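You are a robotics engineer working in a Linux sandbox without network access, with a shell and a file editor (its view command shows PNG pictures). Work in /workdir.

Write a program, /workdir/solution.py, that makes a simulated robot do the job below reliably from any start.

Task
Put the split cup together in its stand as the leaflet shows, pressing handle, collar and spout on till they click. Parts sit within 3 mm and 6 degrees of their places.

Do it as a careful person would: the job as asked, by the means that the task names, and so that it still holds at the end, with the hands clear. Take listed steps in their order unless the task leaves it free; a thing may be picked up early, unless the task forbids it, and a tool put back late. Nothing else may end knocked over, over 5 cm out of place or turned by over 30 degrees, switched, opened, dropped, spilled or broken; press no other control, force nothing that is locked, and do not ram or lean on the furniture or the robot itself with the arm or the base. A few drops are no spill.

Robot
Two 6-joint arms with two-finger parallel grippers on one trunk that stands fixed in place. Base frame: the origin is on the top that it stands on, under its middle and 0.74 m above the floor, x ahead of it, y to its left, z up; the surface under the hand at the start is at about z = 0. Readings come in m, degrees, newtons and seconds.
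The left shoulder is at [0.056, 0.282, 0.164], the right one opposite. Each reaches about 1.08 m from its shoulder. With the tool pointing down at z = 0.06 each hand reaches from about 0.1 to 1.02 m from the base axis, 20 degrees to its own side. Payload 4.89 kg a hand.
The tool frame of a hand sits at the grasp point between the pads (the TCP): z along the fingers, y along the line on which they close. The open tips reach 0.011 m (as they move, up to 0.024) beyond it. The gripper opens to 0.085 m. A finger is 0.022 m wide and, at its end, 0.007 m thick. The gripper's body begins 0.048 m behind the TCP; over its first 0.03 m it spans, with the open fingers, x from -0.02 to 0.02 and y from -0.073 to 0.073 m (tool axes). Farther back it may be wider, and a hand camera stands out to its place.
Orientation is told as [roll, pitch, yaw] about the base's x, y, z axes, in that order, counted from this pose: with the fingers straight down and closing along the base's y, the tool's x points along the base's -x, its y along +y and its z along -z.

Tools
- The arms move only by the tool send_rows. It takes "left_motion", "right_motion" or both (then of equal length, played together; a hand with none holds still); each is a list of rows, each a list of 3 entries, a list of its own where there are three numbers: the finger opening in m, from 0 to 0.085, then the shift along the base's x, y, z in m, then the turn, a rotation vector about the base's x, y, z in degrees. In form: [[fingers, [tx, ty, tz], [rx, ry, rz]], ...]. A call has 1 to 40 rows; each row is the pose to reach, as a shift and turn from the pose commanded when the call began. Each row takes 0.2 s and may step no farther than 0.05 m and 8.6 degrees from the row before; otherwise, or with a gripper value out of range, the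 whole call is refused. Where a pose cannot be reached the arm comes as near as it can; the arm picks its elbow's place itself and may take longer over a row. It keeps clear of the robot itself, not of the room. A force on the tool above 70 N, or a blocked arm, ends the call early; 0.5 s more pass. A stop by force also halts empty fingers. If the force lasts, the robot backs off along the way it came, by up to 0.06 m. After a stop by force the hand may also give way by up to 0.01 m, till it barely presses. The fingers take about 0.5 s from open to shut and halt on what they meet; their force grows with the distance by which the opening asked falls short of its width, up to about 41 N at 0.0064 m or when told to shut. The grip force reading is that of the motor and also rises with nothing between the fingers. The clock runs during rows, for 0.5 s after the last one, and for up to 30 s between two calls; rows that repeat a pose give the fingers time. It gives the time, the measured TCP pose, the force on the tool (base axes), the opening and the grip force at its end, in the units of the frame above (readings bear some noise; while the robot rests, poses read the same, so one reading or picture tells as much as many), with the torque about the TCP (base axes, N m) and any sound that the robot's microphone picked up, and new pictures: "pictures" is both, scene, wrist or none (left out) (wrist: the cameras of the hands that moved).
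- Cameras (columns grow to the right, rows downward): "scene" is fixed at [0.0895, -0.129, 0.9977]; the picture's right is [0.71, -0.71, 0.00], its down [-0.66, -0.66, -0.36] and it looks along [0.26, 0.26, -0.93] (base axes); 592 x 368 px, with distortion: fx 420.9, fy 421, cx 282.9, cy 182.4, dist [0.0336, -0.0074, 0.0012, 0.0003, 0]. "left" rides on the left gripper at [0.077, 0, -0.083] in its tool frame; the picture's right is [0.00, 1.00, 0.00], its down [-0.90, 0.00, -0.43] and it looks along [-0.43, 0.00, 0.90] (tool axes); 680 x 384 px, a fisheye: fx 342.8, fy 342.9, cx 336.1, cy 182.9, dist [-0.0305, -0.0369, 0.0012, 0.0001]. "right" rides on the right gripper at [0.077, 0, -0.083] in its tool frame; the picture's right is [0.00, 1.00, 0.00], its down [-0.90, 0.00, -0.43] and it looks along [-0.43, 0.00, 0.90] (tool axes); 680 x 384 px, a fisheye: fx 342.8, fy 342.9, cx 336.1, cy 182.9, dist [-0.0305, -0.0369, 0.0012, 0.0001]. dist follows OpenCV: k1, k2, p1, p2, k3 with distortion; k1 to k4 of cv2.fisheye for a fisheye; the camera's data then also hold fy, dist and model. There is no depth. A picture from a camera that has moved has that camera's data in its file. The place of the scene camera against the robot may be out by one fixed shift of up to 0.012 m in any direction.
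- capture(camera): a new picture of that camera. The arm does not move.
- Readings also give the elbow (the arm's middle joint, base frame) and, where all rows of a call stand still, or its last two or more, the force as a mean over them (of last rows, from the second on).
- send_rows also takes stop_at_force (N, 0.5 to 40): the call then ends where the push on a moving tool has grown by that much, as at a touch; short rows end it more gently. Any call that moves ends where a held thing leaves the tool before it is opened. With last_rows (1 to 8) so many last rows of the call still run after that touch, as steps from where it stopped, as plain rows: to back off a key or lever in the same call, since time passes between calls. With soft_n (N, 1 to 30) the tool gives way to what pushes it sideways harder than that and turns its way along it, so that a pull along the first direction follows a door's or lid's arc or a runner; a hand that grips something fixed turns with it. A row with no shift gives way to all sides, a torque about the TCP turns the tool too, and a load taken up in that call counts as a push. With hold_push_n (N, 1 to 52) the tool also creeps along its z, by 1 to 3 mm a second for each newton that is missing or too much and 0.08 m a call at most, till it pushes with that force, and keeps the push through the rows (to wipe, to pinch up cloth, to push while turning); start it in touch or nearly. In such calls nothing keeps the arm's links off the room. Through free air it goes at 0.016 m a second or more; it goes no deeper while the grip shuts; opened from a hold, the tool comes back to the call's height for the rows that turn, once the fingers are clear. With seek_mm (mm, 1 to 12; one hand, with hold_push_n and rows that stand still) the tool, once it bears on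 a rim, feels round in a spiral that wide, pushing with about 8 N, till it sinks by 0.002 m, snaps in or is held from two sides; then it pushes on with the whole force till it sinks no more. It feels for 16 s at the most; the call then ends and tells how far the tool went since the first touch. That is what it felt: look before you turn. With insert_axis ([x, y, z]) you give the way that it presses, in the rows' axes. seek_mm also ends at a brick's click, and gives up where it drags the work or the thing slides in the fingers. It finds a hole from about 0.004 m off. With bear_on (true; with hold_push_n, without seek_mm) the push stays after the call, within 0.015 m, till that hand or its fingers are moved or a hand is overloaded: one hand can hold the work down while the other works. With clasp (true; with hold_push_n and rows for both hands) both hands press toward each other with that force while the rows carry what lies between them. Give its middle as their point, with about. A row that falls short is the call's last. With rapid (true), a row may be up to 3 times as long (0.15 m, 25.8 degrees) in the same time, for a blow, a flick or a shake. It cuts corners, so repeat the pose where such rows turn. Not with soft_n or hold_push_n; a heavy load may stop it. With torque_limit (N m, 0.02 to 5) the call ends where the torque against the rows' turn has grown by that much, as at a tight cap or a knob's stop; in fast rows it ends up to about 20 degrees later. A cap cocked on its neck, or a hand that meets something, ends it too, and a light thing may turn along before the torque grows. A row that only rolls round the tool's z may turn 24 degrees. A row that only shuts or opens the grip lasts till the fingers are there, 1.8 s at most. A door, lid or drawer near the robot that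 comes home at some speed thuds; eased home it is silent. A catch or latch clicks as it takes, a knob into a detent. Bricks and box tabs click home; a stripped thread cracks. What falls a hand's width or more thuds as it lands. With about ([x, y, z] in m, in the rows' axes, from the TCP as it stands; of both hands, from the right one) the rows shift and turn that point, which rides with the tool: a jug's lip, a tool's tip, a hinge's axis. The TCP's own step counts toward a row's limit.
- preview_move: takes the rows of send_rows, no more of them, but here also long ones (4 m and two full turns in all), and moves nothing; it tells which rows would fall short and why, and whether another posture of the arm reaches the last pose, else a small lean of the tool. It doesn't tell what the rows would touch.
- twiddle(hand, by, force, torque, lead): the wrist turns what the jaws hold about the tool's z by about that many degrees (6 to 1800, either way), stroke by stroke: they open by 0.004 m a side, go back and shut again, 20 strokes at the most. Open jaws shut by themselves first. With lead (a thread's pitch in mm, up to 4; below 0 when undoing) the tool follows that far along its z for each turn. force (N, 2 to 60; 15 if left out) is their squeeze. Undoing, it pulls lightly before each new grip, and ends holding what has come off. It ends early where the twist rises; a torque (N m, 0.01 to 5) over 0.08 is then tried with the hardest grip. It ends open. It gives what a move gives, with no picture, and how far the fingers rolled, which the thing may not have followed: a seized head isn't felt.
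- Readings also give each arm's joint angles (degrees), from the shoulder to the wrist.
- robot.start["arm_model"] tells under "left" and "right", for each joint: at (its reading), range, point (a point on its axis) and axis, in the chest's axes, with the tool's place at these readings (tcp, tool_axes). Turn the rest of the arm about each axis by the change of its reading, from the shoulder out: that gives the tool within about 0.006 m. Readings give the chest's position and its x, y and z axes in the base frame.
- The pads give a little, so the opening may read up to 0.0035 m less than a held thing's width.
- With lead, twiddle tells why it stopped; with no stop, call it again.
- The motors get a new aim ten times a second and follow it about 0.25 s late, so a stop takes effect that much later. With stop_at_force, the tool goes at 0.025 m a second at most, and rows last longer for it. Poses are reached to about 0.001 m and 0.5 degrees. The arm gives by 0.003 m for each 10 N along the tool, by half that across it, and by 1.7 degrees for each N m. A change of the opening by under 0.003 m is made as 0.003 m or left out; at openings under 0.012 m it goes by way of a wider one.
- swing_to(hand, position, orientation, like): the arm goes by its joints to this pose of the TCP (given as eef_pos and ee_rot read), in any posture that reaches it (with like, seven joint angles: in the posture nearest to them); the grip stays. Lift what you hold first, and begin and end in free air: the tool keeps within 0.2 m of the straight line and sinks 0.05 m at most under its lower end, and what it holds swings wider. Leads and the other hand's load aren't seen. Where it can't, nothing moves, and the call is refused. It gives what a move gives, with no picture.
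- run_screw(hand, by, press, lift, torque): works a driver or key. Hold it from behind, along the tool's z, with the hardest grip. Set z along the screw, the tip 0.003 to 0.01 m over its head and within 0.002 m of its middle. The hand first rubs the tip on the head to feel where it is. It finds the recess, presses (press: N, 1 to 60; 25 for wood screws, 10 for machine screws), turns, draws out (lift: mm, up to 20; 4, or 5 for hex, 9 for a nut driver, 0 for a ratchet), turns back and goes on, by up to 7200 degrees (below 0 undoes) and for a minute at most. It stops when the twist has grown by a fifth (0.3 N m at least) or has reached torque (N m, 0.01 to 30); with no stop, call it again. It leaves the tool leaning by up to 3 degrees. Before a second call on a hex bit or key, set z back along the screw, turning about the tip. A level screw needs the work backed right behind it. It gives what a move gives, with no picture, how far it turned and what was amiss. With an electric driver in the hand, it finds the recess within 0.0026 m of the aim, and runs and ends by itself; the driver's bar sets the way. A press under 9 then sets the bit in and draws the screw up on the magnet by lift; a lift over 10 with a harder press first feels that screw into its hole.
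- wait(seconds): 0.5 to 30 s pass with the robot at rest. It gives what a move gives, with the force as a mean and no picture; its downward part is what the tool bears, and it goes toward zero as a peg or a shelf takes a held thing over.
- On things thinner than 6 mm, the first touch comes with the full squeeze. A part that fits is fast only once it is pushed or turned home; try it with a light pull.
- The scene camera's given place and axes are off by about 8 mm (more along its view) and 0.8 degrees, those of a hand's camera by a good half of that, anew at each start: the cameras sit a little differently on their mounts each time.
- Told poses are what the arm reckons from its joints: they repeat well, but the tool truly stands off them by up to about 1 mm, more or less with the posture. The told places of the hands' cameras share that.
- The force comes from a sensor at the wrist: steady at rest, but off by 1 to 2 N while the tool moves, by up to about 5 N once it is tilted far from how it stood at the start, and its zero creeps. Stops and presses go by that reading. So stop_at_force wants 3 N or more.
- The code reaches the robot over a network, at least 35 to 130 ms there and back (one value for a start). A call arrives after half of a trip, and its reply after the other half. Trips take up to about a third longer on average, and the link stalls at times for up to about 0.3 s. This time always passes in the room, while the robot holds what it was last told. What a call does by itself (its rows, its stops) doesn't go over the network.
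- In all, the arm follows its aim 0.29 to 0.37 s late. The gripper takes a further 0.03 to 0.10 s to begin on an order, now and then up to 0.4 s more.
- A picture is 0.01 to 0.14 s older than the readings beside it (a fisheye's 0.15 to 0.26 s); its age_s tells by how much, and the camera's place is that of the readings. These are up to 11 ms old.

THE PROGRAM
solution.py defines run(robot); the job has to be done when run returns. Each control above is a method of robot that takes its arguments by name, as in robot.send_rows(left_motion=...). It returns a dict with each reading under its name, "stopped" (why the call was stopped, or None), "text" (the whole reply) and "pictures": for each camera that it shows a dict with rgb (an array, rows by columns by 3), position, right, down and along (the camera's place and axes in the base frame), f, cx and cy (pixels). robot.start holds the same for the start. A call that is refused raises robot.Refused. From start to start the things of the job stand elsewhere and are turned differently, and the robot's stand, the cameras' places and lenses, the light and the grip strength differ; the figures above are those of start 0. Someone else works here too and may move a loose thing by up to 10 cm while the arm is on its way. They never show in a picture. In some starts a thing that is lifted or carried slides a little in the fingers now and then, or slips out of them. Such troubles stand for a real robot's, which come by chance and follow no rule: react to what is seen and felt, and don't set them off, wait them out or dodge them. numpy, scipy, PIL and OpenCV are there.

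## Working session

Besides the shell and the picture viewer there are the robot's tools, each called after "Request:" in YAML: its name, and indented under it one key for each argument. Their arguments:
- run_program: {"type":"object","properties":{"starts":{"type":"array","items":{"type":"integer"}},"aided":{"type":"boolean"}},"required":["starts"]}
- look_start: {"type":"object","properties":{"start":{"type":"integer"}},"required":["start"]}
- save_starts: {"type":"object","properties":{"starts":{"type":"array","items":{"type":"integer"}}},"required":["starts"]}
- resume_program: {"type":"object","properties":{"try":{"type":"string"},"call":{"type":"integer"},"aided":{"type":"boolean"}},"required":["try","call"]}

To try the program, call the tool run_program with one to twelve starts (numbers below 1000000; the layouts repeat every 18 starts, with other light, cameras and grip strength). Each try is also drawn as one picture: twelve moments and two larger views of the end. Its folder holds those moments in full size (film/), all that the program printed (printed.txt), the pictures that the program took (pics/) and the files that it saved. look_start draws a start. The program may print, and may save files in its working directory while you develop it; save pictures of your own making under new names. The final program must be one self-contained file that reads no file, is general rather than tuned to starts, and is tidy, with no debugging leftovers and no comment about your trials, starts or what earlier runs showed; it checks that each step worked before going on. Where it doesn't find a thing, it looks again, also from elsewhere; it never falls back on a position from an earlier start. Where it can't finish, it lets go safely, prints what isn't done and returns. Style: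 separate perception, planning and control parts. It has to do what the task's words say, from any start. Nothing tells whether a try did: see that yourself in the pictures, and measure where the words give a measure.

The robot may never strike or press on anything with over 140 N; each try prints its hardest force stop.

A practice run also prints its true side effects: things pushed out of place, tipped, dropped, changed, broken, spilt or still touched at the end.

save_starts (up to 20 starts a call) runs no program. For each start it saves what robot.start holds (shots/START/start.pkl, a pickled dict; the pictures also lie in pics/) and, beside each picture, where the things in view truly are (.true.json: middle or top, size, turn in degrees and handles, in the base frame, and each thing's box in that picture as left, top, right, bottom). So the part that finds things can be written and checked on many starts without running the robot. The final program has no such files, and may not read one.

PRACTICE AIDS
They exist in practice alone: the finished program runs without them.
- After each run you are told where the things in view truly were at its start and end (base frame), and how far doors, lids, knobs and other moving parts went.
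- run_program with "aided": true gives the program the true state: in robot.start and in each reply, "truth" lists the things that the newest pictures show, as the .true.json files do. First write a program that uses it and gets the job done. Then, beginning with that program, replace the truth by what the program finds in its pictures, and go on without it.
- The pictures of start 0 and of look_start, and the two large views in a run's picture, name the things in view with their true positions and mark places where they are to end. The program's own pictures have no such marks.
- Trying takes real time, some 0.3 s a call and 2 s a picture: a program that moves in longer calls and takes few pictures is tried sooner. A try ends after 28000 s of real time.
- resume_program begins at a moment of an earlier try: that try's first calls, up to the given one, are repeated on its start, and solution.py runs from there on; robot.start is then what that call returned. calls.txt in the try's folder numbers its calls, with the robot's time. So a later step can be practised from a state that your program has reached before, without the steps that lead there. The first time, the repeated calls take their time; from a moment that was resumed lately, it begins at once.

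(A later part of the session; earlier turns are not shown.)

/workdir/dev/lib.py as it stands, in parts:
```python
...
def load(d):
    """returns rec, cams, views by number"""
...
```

```bash
cd /workdir && grep -n -A60 "^PLAN handle" runs/014_start43/log.txt | cut -c1-260 | head -130
```

```text
196:PLAN handle 2.7s ('left', 'grasp', '[44.5 18.5 -3.0] rpy [ 90. -90.   0.]', 'w', 14.5, 'lean 0')
197-  #221 t=455.8 l n=16 g=24 d=[-143.7  217.  -173.4] r=63  -> [261.1 215.2  85.7] F [0.3, 0.0, 1.2] gap 23.6/0.1 
198-TRACK v57 True handle [304.5 202.8 17.3] rpy [ 90.1  -0.5 161.1] sup 0.88 ev 416 vs truth [ 1.1  0.2 -0.6] tilt 90
199-  #224 t=459.4 l n=7 g=24 d=[  0.9  -0.7 -21.2] r=1  -> [261.8 214.2  64.5] F [0.0, 0.1, 1.0] gap 23.6/0.1 
200-  #225 t=462.1 l n=10 g=24 d=[ -0.2   0.  -28.1] r=0 {'stop_at_force': 8} -> [261.6 214.5  36.5] F [0.1, 0.3, 1.2] gap 23.6/0.1 
201-  #226 t=463.6 l n=3 g=0 d=[0. 0. 0.] r=0  -> [261.5 214.5  36.6] F [0.0, -0.2, 1.0] gap 14.8/36.7 
202-  #227 t=467.2 l n=14 g=0 d=[ 0.  0. 45.] r=0 {'stop_at_force': 35} -> [261.6 214.2  81.3] F [-0.2, 0.2, -0.2] gap 14.8/36.7 
203-SEAT 0.0s False
204-HANDOVER
205-  #228 t=471.7 r n=18 g=12 d=[ 152.1 -251.6   89.9] r=89  -> [ 420.1 -285.5  270. ] F [-0.3, 1.2, -0.5] gap 12.2/0.1 
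206-  #229 t=477.3 l n=24 g=0 d=[  96.3 -127.3  141.1] r=119  -> [358.3  87.3 222. ] F [-0.6, 1.3, 1.0] gap 14.8/36.8 
207-  #230 t=481.1 l n=15 g=0 d=[ 40.  -71.9  63.2] r=77  -> [398.4  14.8 285.4] F [0.3, 1.3, 1.8] gap 14.8/36.1 
208-  #231 t=486.1 r n=21 g=27 d=[-13.1 140.1  23.6] r=114  -> [ 407.  -145.5  292.9] F [0.6, -0.1, -1.6] gap 27.0/0.1 
209-  #232 t=489.8 r n=15 g=27 d=[-44.9  76.1  40.3] r=77  -> [361.9 -69.8 334.3] F [1.4, -0.1, -1.8] gap 27.0/0.1 
210-HELD v[58, 59] True handle [3.3 45.6 18.1] rpy [-90.7  -0.2 -90.1] sup 0.90 ev 167 vs truth [-2.1 -0.6  1. ] tilt 48 at [359.2 -0.3 259.9] rpy [ 44.4 -20.   -0.1] mate None 1.1s
211-TRACK v60 True handle [361.8 1.4 259.0] rpy [ 44.3 -19.7   0.2] sup 1.00 ev 73 vs truth [0.7 1.1 0.1] tilt 48
212-  #238 t=495.9 r n=7 g=27 d=[  7.2  18.2 -14.9] r=1  -> [369.4 -51.  319.1] F [1.1, -0.1, -2.2] gap 27.0/0.1 
213-  #239 t=498.6 r n=10 g=27 d=[  6.6  19.5 -18.9] r=0 {'stop_at_force': 8} -> [375.5 -32.1 299.8] F [0.6, -0.3, -2.1] gap 27.0/0.0 
214-  #240 t=500.2 r n=3 g=0 d=[0. 0. 0.] r=0  -> [375.5 -32.2 299.9] F [0.7, -0.2, -1.6] gap 17.9/37.5 
215-  #241 t=501.7 l n=3 g=24 d=[0. 0. 0.] r=0  -> [398.4  14.9 285.3] F [0.0, 1.5, 1.9] gap 23.6/0.1 
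216-  #242 t=504.5 l n=10 g=24 d=[-12.1  35.3  33.2] r=0  -> [386.2  50.4 318.6] F [0.0, 0.6, 2.2] gap 23.6/0.0 
217-  #243 t=509.4 l n=20 g=24 d=[ 33.6 235.3 -48.6] r=93  -> [419.7 285.6 269.8] F [0.0, -0.5, 0.6] gap 23.6/0.1 
218-SEAT 0.0s [293.5 -96.4 58.4] rpy [ -0.1   0.  -90.3] lean 0
219-  #244 t=514.8 r n=23 g=0 d=[ -82.2  -91.4 -158.1] r=107  -> [ 293.6 -123.4  141.9] F [-0.4, 1.1, 0.4] gap 17.9/37.0 
220-WATCH 0.1s 15 [array([ 77.08,   5.93, 111.06, 127.11, 116.26,  68.28])]
221-ROUTE 0.6s False ('left', array([ 77.08,   5.93, 111.06, 127.11, 116.26,  68.28])) from [  0.  -17.6 116.1  98.6  89.9   0.3]
222-  #245 t=520.6 l n=21 g=24 d=[  14.2 -247.6  -36.9] r=115  -> [434.   38.  233.3] F [-0.4, 0.0, 0.2] gap 23.6/0.0 
223-  #246 t=522.9 l n=8 g=24 d=[-22.6 -77.6 -20.3] r=33  -> [411.5 -39.4 212.9] F [-0.5, -0.5, 0.1] gap 23.6/0.0 
224-  #247 t=524.8 l n=3 g=85 d=[0. 0. 0.] r=0  -> [411.5 -39.3 212.9] F [-0.2, -0.5, 0.0] gap 85.1/0.1 
225-  #248 t=526.6 r n=5 g=0 d=[-0.  0. -6.] r=0  -> [ 293.3 -123.2  135.6] F [0.0, 1.5, -0.1] gap 17.9/36.8 
226-HELD v[61, 62] True handle [-26.3 -0.7 48.1] rpy [-179.6    0.6   -0.1] sup 0.78 ev 116 vs truth [ 1.  -0.4 -1. ] tilt 0 at [294.1 -96.9 87.6] rpy [  0.4  -0.6 -90.1] mate [294.8 -39.8 22.8] rpy [ -0.1  -0.  -90.7] 0.63 2.3s
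227-  #252 t=532.4 r n=6 g=0 d=[0.2 0.8 0.9] r=1  -> [ 293.9 -122.7  136.8] F [0.0, 1.2, -0.5] gap 17.9/36.9 
228-HELD v[63, 64] True handle [-26.4 -0.5 48.3] rpy [-179.7    0.7   -0.2] sup 0.77 ev 114 vs truth [ 0.2 -0.5 -1.1] tilt 0 at [294.3 -96.0 88.7] rpy [ -0.2  -0.3 -90.5] mate [294.9 -39.7 22.8] rpy [ -0.1  -0.  -90.7] 0.64 0.5s
229-  #256 t=536.1 r n=5 g=0 d=[-0.1 -0.1 -2.9] r=0  -> [ 294.  -122.8  134.3] F [-0.4, 1.0, -0.6] gap 17.9/37.1 
230-  #257 t=537.2 r n=2 g=0 d=[-0.1  0.3  0. ] r=0  -> [ 293.2 -121.9  134. ] F [-0.2, 0.9, -0.2] gap 17.9/36.2 
231-  #258 t=538.3 r n=2 g=0 d=[ 0.5 -0.4  0. ] r=0  -> [ 293.9 -122.7  134.1] F [-0.4, 1.1, 0.3] gap 17.9/37.6 
232-  #259 t=539.5 r n=2 g=0 d=[-0.   0.2  0. ] r=0  -> [ 293.9 -122.7  134.1] F [-0.6, 1.1, 0.3] gap 17.9/36.7 
233-  #260 t=540.6 r n=2 g=0 d=[-0.   0.2  0. ] r=0  -> [ 293.9 -122.7  134.1] F [-0.6, 1.1, 0.3] gap 17.9/37.3 
234-  #261 t=542.9 r n=11 g=0 d=[  0.   0. -10.] r=0 {'stop_at_force': 6} -> [ 293.8 -122.6  128.1] F [-1.6, 0.4, 1.1] gap 17.9/37.1 stopped in row 8 (right hand): TOUCH
235-LOWER handle False height 21.3
236-  #262 t=544.8 r n=6 g=0 d=[0.  0.  8.7] r=0  -> [ 294.5 -122.3  136.5] F [-0.6, 0.8, -0.5] gap 17.9/37.0 
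237-HELD v[65, 66] True handle [-26.4 -0.2 48.4] rpy [-179.8    0.6   -0.3] sup 0.79 ev 116 vs truth [ 0.4 -1.1 -1.5] tilt 0 at [294.6 -95.6 88.2] rpy [ -0.3  -0.2 -90.4] mate [294.9 -39.7 22.8] rpy [ -0.1  -0.  -90.7] 0.61 0.5s
238-  #266 t=548.5 r n=5 g=0 d=[-0.  -1.  -2.8] r=0  -> [ 293.3 -123.1  134.2] F [-0.1, 1.3, -0.5] gap 17.9/36.6 
239-  #267 t=549.6 r n=2 g=0 d=[ 0.3 -0.4  0. ] r=0  -> [ 294.3 -123.7  134.1] F [0.2, 1.3, -0.6] gap 17.9/36.5 
240-  #268 t=550.8 r n=2 g=0 d=[-0.4  0.1  0. ] r=0  -> [ 294.3 -123.7  134.1] F [0.1, 1.1, -0.4] gap 17.9/36.9 
241-  #269 t=551.9 r n=2 g=0 d=[-0.4  0.1  0. ] r=0  -> [ 293.4 -123.3  133.8] F [-0.1, 1.1, -1.2] gap 17.9/36.3 
242-  #270 t=553.0 r n=2 g=0 d=[ 0.2 -0.2  0. ] r=0  -> [ 293.4 -123.3  133.8] F [0.1, 1.1, -1.1] gap 17.9/36.7 
243-  #271 t=555.0 r n=11 g=0 d=[  0.   0. -10.] r=0 {'stop_at_force': 6} -> [ 294.3 -123.4  128.5] F [-0.8, 0.9, 0.2] gap 17.9/36.8 stopped in row 7 (right hand): TOUCH
244-LOWER handle False height 21.6
245-  #272 t=557.0 r n=6 g=0 d=[0.  0.  8.4] r=0  -> [ 293.8 -123.7  136.9] F [0.1, 1.0, -0.7] gap 17.9/36.8 
246-HELD v[67, 68] True handle [-26.4 -0.6 48.2] rpy [-179.8    0.5   -0.2] sup 0.81 ev 121 vs truth [ 0.4 -1.2 -0.9] tilt 0 at [294.8 -96.7 89.1] rpy [ -0.    0.3 -91. ] mate [294.9 -39.7 22.8] rpy [ -0.1  -0.  -90.6] 0.62 0.6s
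247-  #276 t=560.8 r n=5 g=0 d=[-0.4  1.9 -3.1] r=1  -> [ 293.5 -122.   134.3] F [-0.2, 1.1, 0.1] gap 17.9/36.7 
248-  #277 t=562.0 r n=2 g=0 d=[0.3 0.3 0. ] r=0  -> [ 293.5 -122.   134.3] F [-0.1, 1.1, 0.2] gap 17.9/37.1 
249-  #278 t=563.1 r n=2 g=0 d=[0.3 0.3 0. ] r=0  -> [ 294.2 -121.3  134.4] F [0.3, 1.2, -0.1] gap 17.9/36.6 
250-  #279 t=564.2 r n=2 g=0 d=[-0.2 -0.1  0. ] r=0  -> [ 294.2 -121.3  134.4] F [0.3, 1.3, -0.1] gap 17.9/36.7 
251-  #280 t=565.4 r n=2 g=0 d=[-0.2 -0.1  0. ] r=0  -> [ 294.2 -121.3  134.4] F [0.0, 1.2, 0.0] gap 17.9/36.5 
252-  #281 t=567.7 r n=11 g=0 d=[  0.   0. -10.] r=0 {'stop_at_force': 6} -> [ 293.6 -121.8  128.2] F [0.2, 0.7, 0.3] gap 17.9/36.9 stopped in row 8 (right hand): TOUCH
253-LOWER handle False height 21.4
254-  #282 t=569.6 r n=6 g=0 d=[0.  0.  8.6] r=0  -> [ 293.6 -121.7  136.2] F [-0.6, 1.1, -0.5] gap 17.9/37.0 
255-HELD v[69, 70] True handle [-26.3 -0.4 48.0] rpy [-179.9    0.5   -0.3] sup 0.79 ev 111 vs truth [ 0.8 -0.6 -1.4] tilt 0 at [293.9 -95.1 88.4] rpy [ -0.4  -0.1 -90.4] mate [295.0 -39.7 22.8] rpy [ -0.1  -0.  -90.7] 0.62 0.7s
256-  #286 t=573.7 r n=5 g=0 d=[ 1.1 -0.6 -3.1] r=0  -> [ 294.9 -121.7  134.2] F [-0.4, 0.3, -0.6] gap 17.9/36.7 
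```

```bash
cd /workdir && for d in runs/015* runs/016* runs/017*; do echo == $d; ls $d; cut -c1-500 $d/printed.txt | head -30; done; tail -40 runs/017*/solution.py
```

```text
== runs/015_start43
calls.txt
film
film.png
pics
printed.txt
solution.py
542.9 [0.294, -0.1225, 0.1282] [0.5, -0.5, 89.3] [-1.6, 0.4, 1.1] 0.0179 stopped in row 8 (right hand): the force on the tool changed by as much as was asked; the commanded pose now lies on the row's line, as far along as the tool got
["stopped in row 8 (right hand): the force on the tool changed by as much as was asked; the commanded pose now lies on the row's line, as far along as the tool got"]
548.2 [0.294, -0.1245, 0.1069] [0.5, -1.0, 89.6] [-0.7, 1.2, 0.5] 0.0179 stopped in row 3 (right hand): it sank and bears again, or is held from two sides; the commanded pose is now the measured one
['the right tool went since the first touch: [0.0, -0.0016, -0.0209]', 'stopped in row 3 (right hand): it sank and bears again, or is held from two sides; the commanded pose is now the measured one']
== runs/016_start43
calls.txt
film
film.png
pics
printed.txt
solution.py
912.6 [0.2776, 0.0137, 0.1635] [0.1, 1.3, -101.4] [-0.3, 0.1, 1.1] 0.0027 stopped in row 4 (left hand): the force on the tool changed by as much as was asked; the commanded pose now lies on the row's line, as far along as the tool got
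["stopped in row 4 (left hand): the force on the tool changed by as much as was asked; the commanded pose now lies on the row's line, as far along as the tool got"]
916.7 [0.2773, 0.0139, 0.1431] [0.1, 1.3, -101.4] [-0.3, 0.5, 2.3] 0.0027 stopped in row 3 (left hand): it sank and bears again, or is held from two sides; the commanded pose is now the measured one
['the left tool went since the first touch: [-0.0003, 0.0002, -0.0204]', 'stopped in row 3 (left hand): it sank and bears again, or is held from two sides; the commanded pose is now the measured one']
== runs/017_start46
calls.txt
film
film.png
pics
printed.txt
solution.py
118.2 [0.3009, 0.0092, 0.1195] [-0.6, 0.4, 91.8] [0.0, 0.5, 0.2] 0.0047 stopped in row 4 (left hand): the force on the tool changed by as much as was asked; the commanded pose now lies on the row's line, as far along as the tool got
["stopped in row 4 (left hand): the force on the tool changed by as much as was asked; the commanded pose now lies on the row's line, as far along as the tool got"]
121.4 [0.3005, 0.0092, 0.1078] [-0.5, 0.1, 92.0] [0.8, 0.1, 0.5] 0.0047 stopped in row 3 (left hand): it sank and bears again, or is held from two sides; the commanded pose is now the measured one
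['the left tool went since the first touch: [0.0, -0.0002, -0.0112]', 'stopped in row 3 (left hand): it sank and bears again, or is held from two sides; the commanded pose is now the measured one']
def run(robot):
    hand = 'right' if robot.start['right_grasp_force'] > 10 else 'left'
    def rep(r):
        print(r['time_s'], r[hand+'_eef_pos'], r[hand+'_ee_rot'], r[hand+'_ft_force'], r[hand+'_finger_gap'], r['stopped'])
        print([l for l in r['text'].split('\n') if not l.startswith(('time_s','left','right','chest'))])
    rep(robot.start)
    r = robot.send_rows(**{hand+'_motion': 3*[[0,[0,0,0],[0,0,0]]]}, hold_push_n=8, seek_mm=3, insert_axis=[0,0,-1], pictures='both')
    rep(r)
```

```bash
cd /workdir && awk '/LOWER handle True/{f=1} f' runs/014_start43/log.txt | cut -c1-230 | head -150
```

```text
LOWER handle True height 0.5
  #436 t=764.9 r n=3 g=27 d=[0. 0. 0.] r=0  -> [ 293.5 -122.9  107. ] F [-0.7, 1.2, 0.0] gap 27.0/0.1 
  #437 t=767.6 r n=10 g=27 d=[-0.  -0.2 50. ] r=0  -> [ 292.8 -123.1  156.7] F [0.1, 1.3, -0.8] gap 27.0/0.2 
  #438 t=769.4 r n=5 g=0 d=[ 1.6 23.9 -9.4] r=0  -> [295.1 -99.  147.3] F [-0.6, 0.6, -0.6] gap 0.0/30.1 
  #439 t=771.4 r n=6 g=0 d=[ -0.1  -0.1 -14.9] r=0  -> [294.6 -99.9 133. ] F [-0.4, 1.4, 0.3] gap 0.0/29.0 
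  #440 t=774.2 r n=14 g=0 d=[  0.    0.2 -18.7] r=0 {'stop_at_force': 5} -> [295.  -99.6 118.3] F [-1.3, 1.3, -0.6] gap 0.0/26.8 stopped in row 11 (right hand): TOUCH
  #441 t=777.9 r n=15 g=0 d=[0. 0. 0.] r=0 {'hold_push_n': 20} -> [295.1 -99.6 117. ] F [-4.1, -2.9, 20.5] gap 0.0/26.4 heard: snap
  #442 t=780.6 r n=10 g=0 d=[-0.  -0.2 50. ] r=0  -> [294.8 -99.4 159.5] F [0.3, 0.7, -0.2] gap 0.0/29.2 
PLACED v[107, 108] True handle [293.5 -96.4 57.7] rpy [ -0.5  -0.5 -89.9] sup 0.81 ev 128 vs truth [ 0.6 -0.8 -1. ] tilt 0
PLAN collar 0.4s ('left', 'grasp', '[-40.4 0.0 33.0] rpy [180.   0.  90.]', 'w', 15.0, 'lean 0')
  #446 t=786.9 l n=16 g=24 d=[ -40.8  175.2 -121.8] r=62  -> [370.6 136.3  91.3] F [-0.4, 0.4, 0.8] gap 24.7/0.0 
TRACK v109 True collar [411.1 135.7 7.9] rpy [0.2 0.3 0.9] sup 0.88 ev 777 vs truth [ 1.1  0.7 -1.1] tilt 0
  #449 t=790.8 l n=7 g=24 d=[  0.4  -1.1 -22. ] r=1  -> [370.6 134.9  69.2] F [-0.5, 0.4, 1.4] gap 24.7/0.0 
  #450 t=793.5 l n=10 g=24 d=[ -0.    0.1 -28. ] r=0 {'stop_at_force': 8} -> [370.5 134.6  41.3] F [0.0, 0.1, 0.8] gap 24.7/0.1 
  #451 t=795.1 l n=3 g=0 d=[0. 0. 0.] r=0  -> [370.5 134.6  41.4] F [0.0, 0.0, 0.7] gap 15.2/36.3 
  #452 t=798.6 l n=14 g=0 d=[ 0.  0. 45.] r=0 {'stop_at_force': 35} -> [370.8 135.6  85.6] F [-0.2, 0.2, -0.1] gap 15.2/36.7 
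SEAT 0.0s [295.2 -39.7 94.7] rpy [ 0.   0.1 -0.5] lean 0
  #453 t=803.0 r n=18 g=0 d=[ 125.3 -186.2  110.5] r=90  -> [ 419.9 -285.5  270.1] F [0.1, 1.3, -1.1] gap 0.0/29.6 
  #454 t=806.5 l n=13 g=0 d=[-115.8 -174.4   61.7] r=1  -> [254.8 -39.9 147.8] F [0.1, 0.4, 0.3] gap 15.2/36.3 
WATCH 0.1s 15 [array([  19.93,    6.99,  103.81,   89.17,   71.24, -140.96])]
  #455 t=811.8 r n=22 g=0 d=[-13.3 158.  -53.6] r=120  -> [ 407.2 -127.3  216.9] F [0.1, -0.1, -0.1] gap 0.0/28.6 
  #456 t=814.4 r n=9 g=0 d=[-18.   52.2 -19.8] r=39  -> [388.9 -75.3 196.6] F [-0.2, -1.4, 0.5] gap 0.0/28.9 
  #457 t=816.3 r n=3 g=85 d=[0. 0. 0.] r=0  -> [388.9 -75.4 196.6] F [-0.4, -1.6, 0.5] gap 85.1/0.0 
  #458 t=818.0 l n=5 g=0 d=[ 0.   0.2 -6. ] r=0  -> [254.9 -39.6 142. ] F [0.0, 0.6, 0.4] gap 14.8/36.4 
HELD v[110, 111] True collar [0.2 40.8 32.6] rpy [180.   -0.1  89.7] sup 0.69 ev 323 vs truth [ 0.7 -0.3 -0.6] tilt 0 at [295.7 -39.3 109.4] rpy [0.2 0.2 0.2] mate [294.3 -39.7 22.6] rpy [ -0.1   0.  -89.9] 0.58 6.7s
  #462 t=828.2 l n=6 g=0 d=[-1.3 -0.5 -0.7] r=0  -> [253.2 -39.6 141.7] F [0.0, 0.6, 0.3] gap 14.8/36.6 
HELD v[112, 113] True collar [0.2 41.1 32.6] rpy [180.   -0.2  89.4] sup 0.68 ev 320 vs truth [ 1.3 -0.4 -1. ] tilt 0 at [294.3 -39.4 109.0] rpy [0.2 0.3 0.5] mate [294.2 -39.8 22.7] rpy [ -0.1   0.  -90.1] 0.53 0.9s
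  #466 t=832.4 l n=5 g=0 d=[-0.4 -0.1 -3.2] r=0  -> [253.4 -39.9 138.2] F [0.2, 0.6, 1.1] gap 14.8/36.7 
  #467 t=835.3 l n=11 g=0 d=[  0.   0. -10.] r=0 {'stop_at_force': 6} -> [253.6 -40.  128.5] F [-0.1, 0.4, 1.2] gap 14.8/36.9 
  #468 t=836.9 l n=6 g=0 d=[ 0.   0.  -3.1] r=0 {'stop_at_force': 6} -> [253.8 -40.3 128.5] F [-0.2, 0.5, 2.0] gap 14.8/36.5 stopped in row 5 (left hand): TOUCH
LOWER collar True height 1.1
  #469 t=838.4 l n=3 g=24 d=[0. 0. 0.] r=0  -> [253.8 -40.3 128.4] F [-0.3, 0.4, 0.9] gap 23.9/0.1 
  #470 t=841.1 l n=10 g=24 d=[ 0.1 -0.1 50. ] r=0  -> [253.8 -40.3 178.4] F [0.1, 0.9, 0.2] gap 23.9/0.0 
  #471 t=846.4 r n=22 g=85 d=[  33.5 -160.6   57. ] r=120  -> [ 422.  -235.7  253.7] F [-0.2, 1.6, -1.0] gap 85.1/0.1 
  #472 t=849.0 r n=9 g=85 d=[ -2.2 -49.7  16.3] r=39  -> [ 420.  -285.3  270. ] F [-0.6, 1.4, -0.3] gap 85.1/0.2 
  #473 t=850.9 l n=6 g=72 d=[ 40.5   0.5 -20.8] r=0  -> [294.4 -39.8 157.8] F [-0.3, 0.6, 0.7] gap 71.8/0.2 
  #474 t=852.8 l n=6 g=72 d=[ -0.  -0. -15.] r=0  -> [294.6 -40.1 142.4] F [0.0, 0.1, 1.0] gap 71.8/0.1 
  #475 t=855.9 l n=14 g=72 d=[ -0.1   0.1 -19. ] r=0 {'stop_at_force': 5} -> [294.4 -40.  127.7] F [0.4, 0.2, 2.2] gap 71.8/0.4 stopped in row 12 (left hand): TOUCH
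  #476 t=859.6 l n=15 g=72 d=[0. 0. 0.] r=0 {'hold_push_n': 20} -> [294.6 -40.  126.9] F [-1.3, 2.3, 18.4] gap 70.3/7.0 heard: snap
  #477 t=860.9 l n=10 g=72 d=[ 0.1 -0.  50. ] r=0  -> [294.3 -39.6 143. ] F [0.1, -0.1, 0.3] gap 72.6/0.0 stopped in row 4 (left hand): the held thing left the tool
  #478 t=863.3 l n=8 g=72 d=[ 0.2 -0.4 34.4] r=0  -> [294.4 -39.7 177.7] F [0.0, 0.3, -0.1] gap 72.6/0.1 
PLACED v[114, 115] True collar [294.2 -39.9 93.8] rpy [ -0.1  -0.4 -90.1] sup 0.56 ev 276 vs truth [ 0.2  0.2 -1.2] tilt 0
PLAN spout 0.1s ('left', 'grasp', '[2.0 -14.9 83.6] rpy [180.    0.  168.2]', 'w', 3.0, 'lean 2')
  #482 t=869.0 l n=14 g=12 d=[ 88.3 297.2  -3.8] r=11  -> [382.3 256.8 174. ] F [0.5, 0.0, 0.8] gap 11.8/0.2 
TRACK v116 True spout [398.8 261.3 40.8] rpy [ -0.2   0.3 -90.1] sup 0.72 ev 373 vs truth [ 0.9  0.6 -0.3] tilt 0
  #485 t=872.6 l n=7 g=12 d=[  1.6   1.6 -21.3] r=2  -> [384.2 259.2 152.7] F [0.3, 0.7, 1.2] gap 11.8/0.0 
  #486 t=875.3 l n=10 g=12 d=[ -0.1  -0.  -28.1] r=0 {'stop_at_force': 8} -> [384.6 258.9 124.6] F [0.2, 0.7, 0.9] gap 11.8/0.0 
  #487 t=876.9 l n=3 g=0 d=[0. 0. 0.] r=0  -> [384.5 258.9 124.5] F [-0.4, 0.7, 0.8] gap 2.7/31.5 
  #488 t=880.4 l n=14 g=0 d=[ 0.  0. 45.] r=0 {'stop_at_force': 35} -> [384.  259.2 169.3] F [-0.2, 0.2, 0.2] gap 2.7/31.4 
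SEAT 0.0s [294.3 16.5 58.7] rpy [ -0.1   0.  -90.1] lean 0
  #489 t=884.0 l n=14 g=0 d=[-104.8 -244.5   12.9] r=0  -> [278.8  14.2 182.5] F [0.1, 0.4, 0.4] gap 2.7/31.7 
WATCH 0.1s 14 [array([  26.76,   -0.58,  100.48,   94.32,   77.88, -115.36])]
  #490 t=889.2 r n=21 g=85 d=[-16.8 191.3   7. ] r=115  -> [403.3 -94.1 277.3] F [-0.5, 0.6, 0.0] gap 85.1/0.0 
  #491 t=891.3 r n=7 g=85 d=[-17.3  45.8  -0.7] r=27  -> [386.1 -48.  276.4] F [0.3, 0.3, -0.1] gap 85.1/0.1 
  #492 t=893.1 l n=5 g=0 d=[ 0.2  0.1 -6.1] r=0  -> [279.5  14.9 176.1] F [0.0, 0.4, 0.7] gap 2.7/31.8 
HELD v[117, 118] True spout [3.5 14.8 83.9] rpy [179.3   1.  168.3] sup 0.83 ev 223 vs truth [ 0.2  0.3 -1.1] tilt 1 at [294.8 15.2 92.3] rpy [ -0.6  -1.  -90.2] mate [294.4 -39.9 22.7] rpy [ -0.    0.  -89.9] 0.62 3.4s
  #496 t=899.9 l n=6 g=0 d=[-1.2 -0.2  0.1] r=1  -> [278.2  14.3 175.9] F [0.0, 0.2, 0.3] gap 2.7/31.2 
HELD v[119, 120] True spout [3.6 14.8 84.1] rpy [179.3   1.  168.3] sup 0.79 ev 221 vs truth [ 0.5  0.5 -1.1] tilt 1 at [294.6 16.0 92.2] rpy [  0.1  -0.1 -90.2] mate [294.6 -39.9 22.7] rpy [ -0.    0.  -89.9] 0.63 0.6s
  #500 t=903.7 l n=5 g=0 d=[ 0.1 -0.1 -2.6] r=0  -> [278.4  14.4 173.5] F [0.1, 0.5, 0.7] gap 2.7/31.7 
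  #501 t=904.9 l n=2 g=0 d=[ 0.1 -0.3  0. ] r=0  -> [278.4  14.4 173.5] F [0.2, 0.7, 0.9] gap 2.7/31.6 
  #502 t=906.0 l n=2 g=0 d=[ 0.1 -0.3  0. ] r=0  -> [279.1  13.8 173.4] F [0.2, 0.8, 0.9] gap 2.7/31.5 
  #503 t=907.1 l n=2 g=0 d=[-0.4  0.1  0. ] r=0  -> [279.   13.8 173.4] F [0.0, 0.7, 0.8] gap 2.7/31.8 
  #504 t=908.2 l n=2 g=0 d=[-0.3  0.1  0. ] r=0  -> [277.4  13.8 173.6] F [0.0, 0.6, 0.7] gap 2.7/31.5 
  #505 t=911.2 l n=11 g=0 d=[  0.   0. -10.] r=0 {'stop_at_force': 6} -> [277.6  13.5 163.8] F [0.0, 0.4, 2.2] gap 2.7/31.9 
  #506 t=912.6 l n=12 g=0 d=[  0.    0.  -23.1] r=0 {'stop_at_force': 6} -> [277.5  13.7 163.6] F [-0.3, 0.1, 1.1] gap 2.7/31.9 stopped in row 4 (left hand): TOUCH
LOWER spout False height 20.9
  #507 t=914.7 l n=7 g=0 d=[ 0.   0.  13.1] r=0  -> [277.7  13.5 176.6] F [0.1, 0.4, -0.2] gap 2.7/31.6 
HELD v[121, 122] True spout [4.2 14.6 84.1] rpy [179.6   0.5 168.5] sup 0.83 ev 219 vs truth [ 0.5  0.5 -1.4] tilt 1 at [293.5 16.5 92.7] rpy [  0.    0.7 -89.9] mate [294.7 -39.8 22.8] rpy [ -0.    0.  -89.8] 0.63 0.9s
  #511 t=918.8 l n=5 g=0 d=[ 1.2 -0.1 -2.9] r=1  -> [279.1  13.5 174.2] F [0.2, 0.6, 0.5] gap 2.7/32.1 
  #512 t=920.0 l n=2 g=0 d=[-0.4  0.1  0. ] r=0  -> [279.1  13.5 174.2] F [0.1, 0.6, 0.5] gap 2.7/31.6 
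  #513 t=921.1 l n=2 g=0 d=[-0.4  0.1  0. ] r=0  -> [278.5  14.3 174.1] F [0.4, 0.8, 0.4] gap 2.7/31.5 
  #514 t=922.3 l n=2 g=0 d=[ 0.1 -0.5  0. ] r=0  -> [278.5  12.9 174.1] F [0.1, 0.8, 0.0] gap 2.7/31.8 
  #515 t=923.4 l n=2 g=0 d=[0.1 0.5 0. ] r=0  -> [278.5  14.2 174. ] F [0.1, 0.4, 0.7] gap 2.7/31.2 
  #516 t=926.4 l n=11 g=0 d=[  0.   0. -10.] r=0 {'stop_at_force': 6} -> [278.9  14.1 164.2] F [-0.4, 0.6, 1.9] gap 2.7/31.8 
  #517 t=927.7 l n=12 g=0 d=[  0.    0.  -23.5] r=0 {'stop_at_force': 6} -> [278.8  14.2 164.1] F [-0.3, 0.2, 0.7] gap 2.7/31.3 stopped in row 3 (left hand): TOUCH
LOWER spout False height 21.3
  #518 t=929.8 l n=7 g=0 d=[ 0.   0.  12.7] r=0  -> [278.9  14.  176.9] F [-0.5, 0.7, -0.3] gap 2.7/31.7 
HELD v[123, 124] True spout [3.8 14.7 84.1] rpy [179.4   0.7 168.3] sup 0.80 ev 214 vs truth [ 0.8  0.1 -1.2] tilt 0 at [294.8 15.5 93.0] rpy [ -0.1  -0.2 -89.7] mate [294.5 -40.2 22.7] rpy [ -0.    0.  -89.9] 0.68 0.6s
  #522 t=933.7 l n=5 g=0 d=[-0.3  1.  -3.2] r=0  -> [278.   14.9 173.6] F [-0.1, 0.7, 0.4] gap 2.7/31.3 
  #523 t=934.9 l n=2 g=0 d=[0.4 0.4 0. ] r=0  -> [278.7  15.5 173.3] F [-0.2, 0.4, 0.3] gap 2.7/31.8 
  #524 t=937.8 l n=11 g=0 d=[  0.   0. -10.] r=0 {'stop_at_force': 6} -> [278.7  15.7 164.1] F [-0.1, 0.1, 0.4] gap 2.7/32.0 
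  #525 t=939.0 l n=12 g=0 d=[  0.    0.  -23.4] r=0 {'stop_at_force': 6} -> [278.8  15.5 163.3] F [-0.2, 0.0, 1.0] gap 2.7/31.4 stopped in row 3 (left hand): TOUCH
LOWER spout False height 20.6
  #526 t=941.2 l n=7 g=0 d=[ 0.   0.  13.4] r=0  -> [278.8  15.3 176.8] F [0.1, 0.2, -0.3] gap 2.7/31.9 
HELD v[125, 126] True spout [4.1 14.6 83.9] rpy [179.4   0.7 168.3] sup 0.83 ev 221 vs truth [ 0.6  0.7 -1.1] tilt 0 at [294.6 17.2 93.1] rpy [ -0.1  -0.2 -89.7] mate [294.6 -40.3 22.7] rpy [ -0.    0.  -89.9] 0.65 0.6s
  #530 t=945.1 l n=5 g=0 d=[ 0.8 -1.6 -3.3] r=0  -> [279.6  13.5 173.6] F [0.1, 0.5, 0.7] gap 2.7/31.7 
  #531 t=946.2 l n=2 g=0 d=[-0.3  0.   0. ] r=0  -> [279.6  13.5 173.6] F [0.1, 0.7, 0.7] gap 2.7/31.1 
  #532 t=947.4 l n=2 g=0 d=[-0.3  0.   0. ] r=0  -> [278.9  14.2 173.5] F [-0.1, 0.6, 0.3] gap 2.7/31.6 
  #533 t=948.5 l n=2 g=0 d=[ 0.2 -0.5  0. ] r=0  -> [279.   12.6 173.3] F [-0.2, 0.5, 0.2] gap 2.7/31.6 
  #534 t=949.6 l n=2 g=0 d=[0.1 0.7 0. ] r=0  -> [279.7  13.2 173.4] F [-0.5, 0.5, 0.2] gap 2.7/31.9 
  #535 t=952.5 l n=11 g=0 d=[  0.   0. -10.] r=0 {'stop_at_force': 6} -> [278.8  13.8 164.1] F [0.0, 0.1, 0.7] gap 2.7/31.9 
  #536 t=953.8 l n=12 g=0 d=[  0.    0.  -23.7] r=0 {'stop_at_force': 6} -> [278.7  14.  163.9] F [0.0, 0.6, 0.8] gap 2.7/31.5 stopped in row 3 (left hand): TOUCH
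LOWER spout False height 21.5
  #537 t=956.0 l n=7 g=0 d=[ 0.   0.  12.5] r=0  -> [278.8  13.9 176. ] F [0.2, 0.4, -0.3] gap 2.7/31.7 
HELD v[127, 128] True spout [3.3 14.7 84.0] rpy [179.3   1.1 168.3] sup 0.80 ev 221 vs truth [ 1.  0. -1.] tilt 1 at [295.1 15.5 92.3] rpy [  0.2  -0.1 -90.2] mate [294.6 -40.2 22.7] rpy [ -0.   0. -90.] 0.64 0.9s
  #541 t=960.1 l n=5 g=0 d=[-1.   0.2 -2.7] r=0  -> [278.3  14.4 173.6] F [-0.1, 0.5, 0.3] gap 2.7/31.8 
  #542 t=961.2 l n=2 g=0 d=[-0.6  0.1  0. ] r=0  -> [277.5  13.8 173.4] F [0.0, 0.1, 0.3] gap 2.7/31.5 
  #543 t=962.3 l n=2 g=0 d=[-0.   0.5  0. ] r=0  -> [277.4  15.1 173.5] F [0.2, 0.3, 0.4] gap 2.7/31.6 
  #544 t=963.5 l n=2 g=0 d=[ 0.1 -0.4  0. ] r=0  -> [278.1  14.5 173.5] F [0.0, 0.7, 0.4] gap 2.7/32.1 
  #545 t=964.6 l n=2 g=0 d=[-0.4 -0.   0. ] r=0  -> [276.8  14.2 173.4] F [-0.1, 0.7, 0.5] gap 2.7/32.0 
  #546 t=967.6 l n=11 g=0 d=[  0.   0. -10.] r=0 {'stop_at_force': 6} -> [277.3  14.  163.7] F [-0.1, 0.5, 0.5] gap 2.7/31.4 
  #547 t=968.9 l n=12 g=0 d=[  0.    0.  -23.2] r=0 {'stop_at_force': 6} -> [277.3  14.  163.6] F [-0.1, 0.8, 1.6] gap 2.7/31.8 stopped in row 3 (left hand): TOUCH
LOWER spout False height 21.1
  #548 t=971.0 l n=7 g=0 d=[ 0.   0.  12.9] r=0  -> [277.4  13.8 176.6] F [-0.2, 0.0, -0.2] gap 2.7/31.1 
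HELD v[129, 130] True spout [3.5 14.4 83.8] rpy [179.3   0.9 168.4] sup 0.81 ev 212 vs truth [ 0.5  0.  -1.2] tilt 1 at [293.4 15.6 93.0] rpy [  0.1   0.1 -90.3] mate [294.8 -40.1 22.8] rpy [ -0.    0.  -89.9] 0.65 0.6s
  #552 t=975.0 l n=6 g=0 d=[ 2.6 -0.8 -3.1] r=0  -> [279.7  13.1 173.6] F [-0.5, -0.1, 0.1] gap 2.7/31.5 
  #553 t=977.6 l n=11 g=0 d=[  0.   0. -10.] r=0 {'stop_at_force': 6} -> [279.6  13.3 164.2] F [-0.1, 0.2, 1.3] gap 2.7/31.6 stopped in row 10 (left hand): TOUCH
LOWER spout False height 21.8
  #554 t=979.7 l n=7 g=0 d=[ 0.   0.  12.2] r=0  -> [279.4  13.1 176.1] F [0.1, 0.4, -0.2] gap 2.7/32.4 
HELD v[131, 132] True spout [3.6 14.5 83.7] rpy [179.3   0.9 168.3] sup 0.81 ev 212 vs truth [ 0.5 -0.4 -0.6] tilt 1 at [295.6 15.2 92.6] rpy [  0.1   0.  -89.7] mate [294.5 -39.9 22.7] rpy [ -0.    0.  -90.2] 0.58 0.8s
  #558 t=984.0 l n=6 g=0 d=[-1.9  2.3 -3. ] r=0  -> [277.4  15.4 173.2] F [-0.1, 0.4, 0.4] gap 2.7/31.8 
  #559 t=986.9 l n=11 g=0 d=[  0.   0. -10.] r=0 {'stop_at_force': 6} -> [277.2  15.3 163.9] F [-0.2, 0.0, 0.6] gap 2.7/31.1 
  #560 t=989.9 l n=12 g=0 d=[  0.    0.  -23.7] r=0 {'stop_at_force': 6} -> [277.3  15.2 143.3] F [-0.3, 0.4, 1.6] gap 2.7/31.7 stopped in row 11 (left hand): TOUCH
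LOWER spout True height 1.1
  #561 t=991.4 l n=3 g=12 d=[0. 0. 0.] r=0  -> [277.3  15.2 143.3] F [0.0, 0.6, 0.7] gap 12.2/0.1 
  #562 t=994.1 l n=10 g=12 d=[-0.7 -0.7 50. ] r=0  -> [276.8  14.8 193. ] F [-0.2, -0.1, 0.0] gap 12.2/0.0 
  #563 t=999.1 r n=21 g=85 d=[  38.  -195.3   -3.3] r=115  -> [ 424.2 -243.3  273.6] F [-0.7, 1.0, -0.4] gap 85.1/0.1 
  #564 t=1001.3 r n=7 g=85 d=[ -4.  -42.1  -3.3] r=27  -> [ 419.6 -285.3  269.9] F [-0.7, 1.2, -1.0] gap 85.1/0.0 
  #565 t=1003.2 l n=6 g=21 d=[ 18.1  -2.3 -11.8] r=12  -> [294.6  11.8 180.8] F [-0.8, 0.4, 0.5] gap 20.9/0.1 
  #566 t=1005.1 l n=6 g=21 d=[  0.1   0.2 -14.8] r=0  -> [295.2  12.6 166.1] F [-0.1, 0.0, 1.0] gap 20.9/0.2 
  #567 t=1008.2 l n=14 g=21 d=[ -0.2  -0.1 -18.9] r=0 {'stop_at_force': 5} -> [295.3  12.2 151.3] F [-0.2, 0.5, 2.4] gap 20.9/0.1 stopped in row 12 (left hand): TOUCH
  #568 t=1011.9 l n=15 g=21 d=[0. 0. 0.] r=0 {'hold_push_n': 20} -> [296.2  12.4 150.3] F [-1.0, 4.2, 19.0] gap 21.7/1.4 
  #569 t=1015.7 l n=15 g=21 d=[0. 0. 0.] r=0 {'hold_push_n': 35} -> [296.9  13.  148.4] F [-4.2, 8.6, 36.4] gap 22.8/6.0 heard: snap
  #570 t=1017.2 l n=10 g=21 d=[ 0.1 -0.6 50. ] r=0  -> [295.4  12.2 167.8] F [0.1, 0.1, 0.1] gap 20.9/0.0 stopped in row 6 (left hand): the held thing left the tool
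  #571 t=1019.6 l n=8 g=21 d=[ 1.6  0.2 30.6] r=1  -> [296.5  12.7 198.2] F [-0.1, 0.3, -0.2] gap 20.9/0.1 
PLACED v[133, 134] True spout [293.2 16.4 57.0] rpy [ -0.8  -0.  -90.6] sup 0.81 ev 224 vs truth [-0.2 -0.2 -2.3] tilt 0
PLAN lid 0.9s ('right', 'grasp', '[0.0 0.0 42.2] rpy [-180.    0. -120.]', 'w', 23.4, 'lean 1')
  #575 t=1025.9 r n=14 g=37 d=[  18.6  145.2 -168.9] r=57  -> [ 437.7 -140.1  101.3] F [-1.5, 1.0, 0.0] gap 37.2/0.2 
TRACK v135 True lid [437.3 -140.4 7.7] rpy [ 0.2  0.3 -3.1] sup 0.81 ev 530 vs truth [ 0.4 -0.4 -1.5] tilt 0
  #578 t=1029.5 r n=7 g=37 d=[ -0.6  -0.4 -23.2] r=1  -> [ 437.7 -140.3   77.7] F [-1.0, 1.4, -0.2] gap 37.2/0.0 
  #579 t=1032.2 r n=10 g=37 d=[ -0.2  -0.  -27.9] r=0 {'stop_at_force': 8} -> [ 437.5 -140.4   49.4] F [-1.0, 1.2, -0.5] gap 37.2/0.2 
  #580 t=1033.8 r n=3 g=0 d=[0. 0. 0.] r=0  -> [ 437.5 -140.3   49.6] F [-0.9, 1.2, -0.2] gap 23.6/37.3 
  #581 t=1037.3 r n=14 g=0 d=[ 0.  0. 45.] r=0 {'stop_at_force': 35} -> [ 437.  -140.3   94.7] F [-0.4, 1.4, -1.7] gap 23.6/37.0 
SEAT 0.0s [294.2 -39.8 102.8] rpy [-0.4  0.1 -0.1] lean 0
  #582 t=1041.7 l n=18 g=21 d=[122.9 273.1  71.7] r=90  -> [419.8 285.5 270.2] F [-0.2, 0.1, 0.2] gap 20.9/0.0 
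  #583 t=1044.9 r n=12 g=0 d=[-143.1  100.9   69.3] r=3  -> [294.4 -40.  163.9] F [-0.2, 0.4, -0.8] gap 23.6/36.8 
WATCH 0.1s 12 [array([ 17.58, -31.79, 135.51, 116.14,  64.69, -62.5 ])]
  #584 t=1049.3 l n=18 g=21 d=[-144.2 -182.9  -30. ] r=87  -> [276.2 102.4 240.4] F [-0.3, 1.3, 0.9] gap 20.9/0.0 
  #585 t=1051.1 l n=3 g=85 d=[0. 0. 0.] r=0  -> [276.2 102.5 240.3] F [-0.2, 1.4, 1.0] gap 85.1/0.1 
  #586 t=1052.8 r n=5 g=0 d=[-0.   0.2 -6. ] r=0  -> [294.7 -39.7 158.4] F [0.0, 1.5, -0.5] gap 23.6/37.4 
HELD v[136, 137] True lid [0.1 -0.6 41.7] rpy [ 179.7    0.7 -119.9] sup 0.67 ev 167 vs truth [-0.1  0.  -1.6] tilt 1 at [295.0 -40.1 116.7] rpy [-0.4 -0.6 -0.1] mate [293.8 -40.8 94.4] rpy [ -0.1   0.  -90. ] 0.65 2.6s
  #590 t=1058.8 r n=5 g=0 d=[-0.5 -1.1 -2.9] r=1  -> [293.7 -40.6 155.7] F [0.0, 1.5, -0.7] gap 23.6/36.9 
  #591 t=1061.7 r n=11 g=0 d=[  0.   0. -10.] r=0 {'stop_at_force': 6} -> [293.9 -40.4 145.5] F [-0.2, 0.8, -0.4] gap 23.6/37.2 
  #592 t=1063.5 r n=5 g=0 d=[ 0.   0.  -2.3] r=0 {'stop_at_force': 6} -> [294.  -40.5 144.8] F [-1.4, 0.8, 4.3] gap 23.6/37.0 
LOWER lid True height -0.4
  #593 t=1065.4 r n=3 g=37 d=[0. 0. 0.] r=0  -> [294.  -40.5 144.8] F [-0.3, 1.6, -0.4] gap 37.6/0.1 
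  #594 t=1068.1 r n=10 g=37 d=[ 0.5 -0.2 50. ] r=0  -> [293.9 -40.4 193.2] F [-0.8, 1.3, -1.1] gap 37.6/0.0 
PLACED v[138, 139] True lid [294.2 -40.7 103.4] rpy [  0.1   1.  -90.4] sup 0.77 ev 265 vs truth [ 0.2 -1.  -0.8] tilt 0
  #598 t=1075.0 l n=18 g=85 d=[143.8 183.1  29.8] r=87  -> [419.3 285.4 270. ] F [-0.4, 0.3, 0.0] gap 85.1/0.1 
  #599 t=1078.6 r n=14 g=37 d=[ 125.8 -245.    76.2] r=60  -> [ 420.2 -285.6  269.3] F [-0.3, 1.5, -0.2] gap 37.6/0.2 
```

```bash
cd /workdir && grep -h "hold_push_n" runs/014*/log.txt runs/013*/log.txt | grep -o "hold_push_n': [0-9]*}.*" | sed -E "s/\}.*gap [0-9.]+\/[0-9.]+//" | sort | uniq -c; grep -h "^PLACED" runs/014*/log.txt | awk '{print $4,$5}' | sort | uniq -c
cat > dev/m.py <<'E'
exec(open('/workdir/dev/lib.py').read())
for n in (38,39,42,43,45,46,48,37):
    rec=pickle.load(open(f'runs/014_start{n}/rec.pkl','rb')); last={}
    for k,r in rec:
        if k=='view':
            for t in r['truth']:
                if 'divider' in t['name']: continue
                c=np.array(t['centre'])
                if t['name'] in last and np.linalg.norm(c-last[t['name']][0])>0.008 and abs(c[2]-last[t['name']][0][2])<0.012 and c[2]<0.085 and abs(c[1]-0.01)>0.07: print(n,t['name'],last[t['name']],'->',c,t['yaw'],'view',r['n'],'call',r['call'])
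                last[t['name']]=(c,t['yaw'],r['n'])
E
python3 dev/m.py; grep -n "^PLAN" runs/014_start45/log.txt | cut -c1-60;  grep -n "TRACK.*False" -B3 runs/014_start4[56]/log.txt | cut -c1-200
```

```text
      1 hold_push_n': 10 
      9 hold_push_n': 20 
     10 hold_push_n': 20 heard: snap
      2 hold_push_n': 20 heard: snap HEARDheard: snap
      8 hold_push_n': 35 heard: snap
      1 hold_push_n': 35 heard: snap HEARDheard: snap
      3 False medium
      6 True collar
      8 True cup
      6 True handle
      6 True lid
      8 True long
     15 True medium
     14 True short
      6 True spout
45 cup collar (array([0.448, 0.195, 0.017]), -90.0, 60) -> [0.385 0.249 0.017] -88.0 view 61 call 272
46 cup handle (array([0.18 , 0.218, 0.015]), 169.0, 49) -> [0.144 0.283 0.009] 143.0 view 50 call 227
26:PLAN cup 0.3s ('left', 'grasp', '[0.0 -40.9 84.4] rpy [18
66:PLAN long divider 0.1s ('right', 'grasp', '[0.0 0.0 83.3]
92:PLAN medium divider 0.0s ('right', 'grasp', '[0.0 0.0 83.
117:PLAN medium divider 0.0s ('right', 'grasp', '[0.0 0.0 83
136:PLAN short divider 0.1s ('right', 'grasp', '[0.0 0.0 83.
140:PLAN short divider 0.1s ('right', 'grasp', '[0.0 0.0 83.
171:PLAN short divider 0.0s ('right', 'grasp', '[0.0 0.0 83.
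199:PLAN handle 0.6s ('left', 'grasp', '[44.5 20.7 -8.6] rpy
251:PLAN collar 0.5s ('left', 'grasp', '[-35.0 -20.2 33.0] r
263:PLAN collar 0.3s ('left', 'grasp', '[0.0 40.4 33.0] rpy 
294:PLAN spout 0.2s ('left', 'grasp', '[2.0 14.9 83.6] rpy [
349:PLAN lid 1.2s ('right', 'grasp', '[0.0 0.0 42.2] rpy [-1
runs/014_start45/log.txt-135-PLACED v[34, 35] True medium divider [331.0 11.3 26.0] rpy [ -0.1   0.1 -91.1] sup 0.45 ev 56 vs truth [ 0.1  0.2 -1.5] tilt 0
runs/014_start45/log.txt-136-PLAN short divider 0.1s ('right', 'grasp', '[0.0 0.0 83.3] rpy [180.   0. 180.]', 'w', 3.0, 'lean 2')
runs/014_start45/log.txt-137-  #149 t=288.9 r n=15 g=12 d=[  92.6 -329.6  -36.7] r=2  -> [ 423.3 -320.3  143.5] F [-0.1, 0.3, 0.5] gap 12.0/0.1 
runs/014_start45/log.txt:138:TRACK v36 False short divider [419.2 -322.6 10.0] rpy [ 1.7  1.2 89.8] sup 0.72 ev 509 vs truth [ 0.4 -1.8  0.5] tilt 2
--
runs/014_start45/log.txt-252-ROUTE 0.3s False ('left', array([ 16.47,   1.56, 129.11, 130.55,  90.04, -44.47])) from [ 65.5  -7.3 126.  139.1 109.6  41.9]
runs/014_start45/log.txt-253-  #269 t=534.5 r n=18 g=0 d=[  77.6 -235.9  102.2] r=89  -> [ 420.2 -285.4  269.4] F [0.2, 0.6, 0.0] gap 0.0/36.7 
runs/014_start45/log.txt-254-  #270 t=538.3 l n=15 g=24 d=[ 209.8  198.9 -127.2] r=49  -> [413.5 175.8  91. ] F [0.1, -0.4, 0.3] gap 24.4/0.1 
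runs/014_start45/log.txt:255:TRACK v61 False collar [448.8 195.7 8.0] rpy [ 0.1  0.1 -0.9] sup 0.81 ev 1611 vs truth [ 63.9 -53.3  -1. ] tilt 0
--
runs/014_start46/log.txt-207-PLACED v[48, 49] True short divider [318.7 10.1 26.8] rpy [  0.7  -0.3 -90.4] sup 0.54 ev 55 vs truth [ 0.3 -0.7 -0.7] tilt 0
runs/014_start46/log.txt-208-PLAN handle 0.9s ('left', 'grasp', '[44.5 23.6 -9.3] rpy [  0. -75.  90.]', 'w', 14.5, 'lean 19')
runs/014_start46/log.txt-209-  #225 t=415.7 l n=18 g=24 d=[ -77.5   95.5 -185.1] r=75  -> [138.4 196.8  80. ] F [0.4, 0.0, 0.5] gap 23.0/0.1 
runs/014_start46/log.txt:210:TRACK v50 False handle [198.6 208.5 18.0] rpy [ 89.1  11.  169. ] sup 0.87 ev 574 vs truth [ 36.  -64.7   5.2] tilt 90
```

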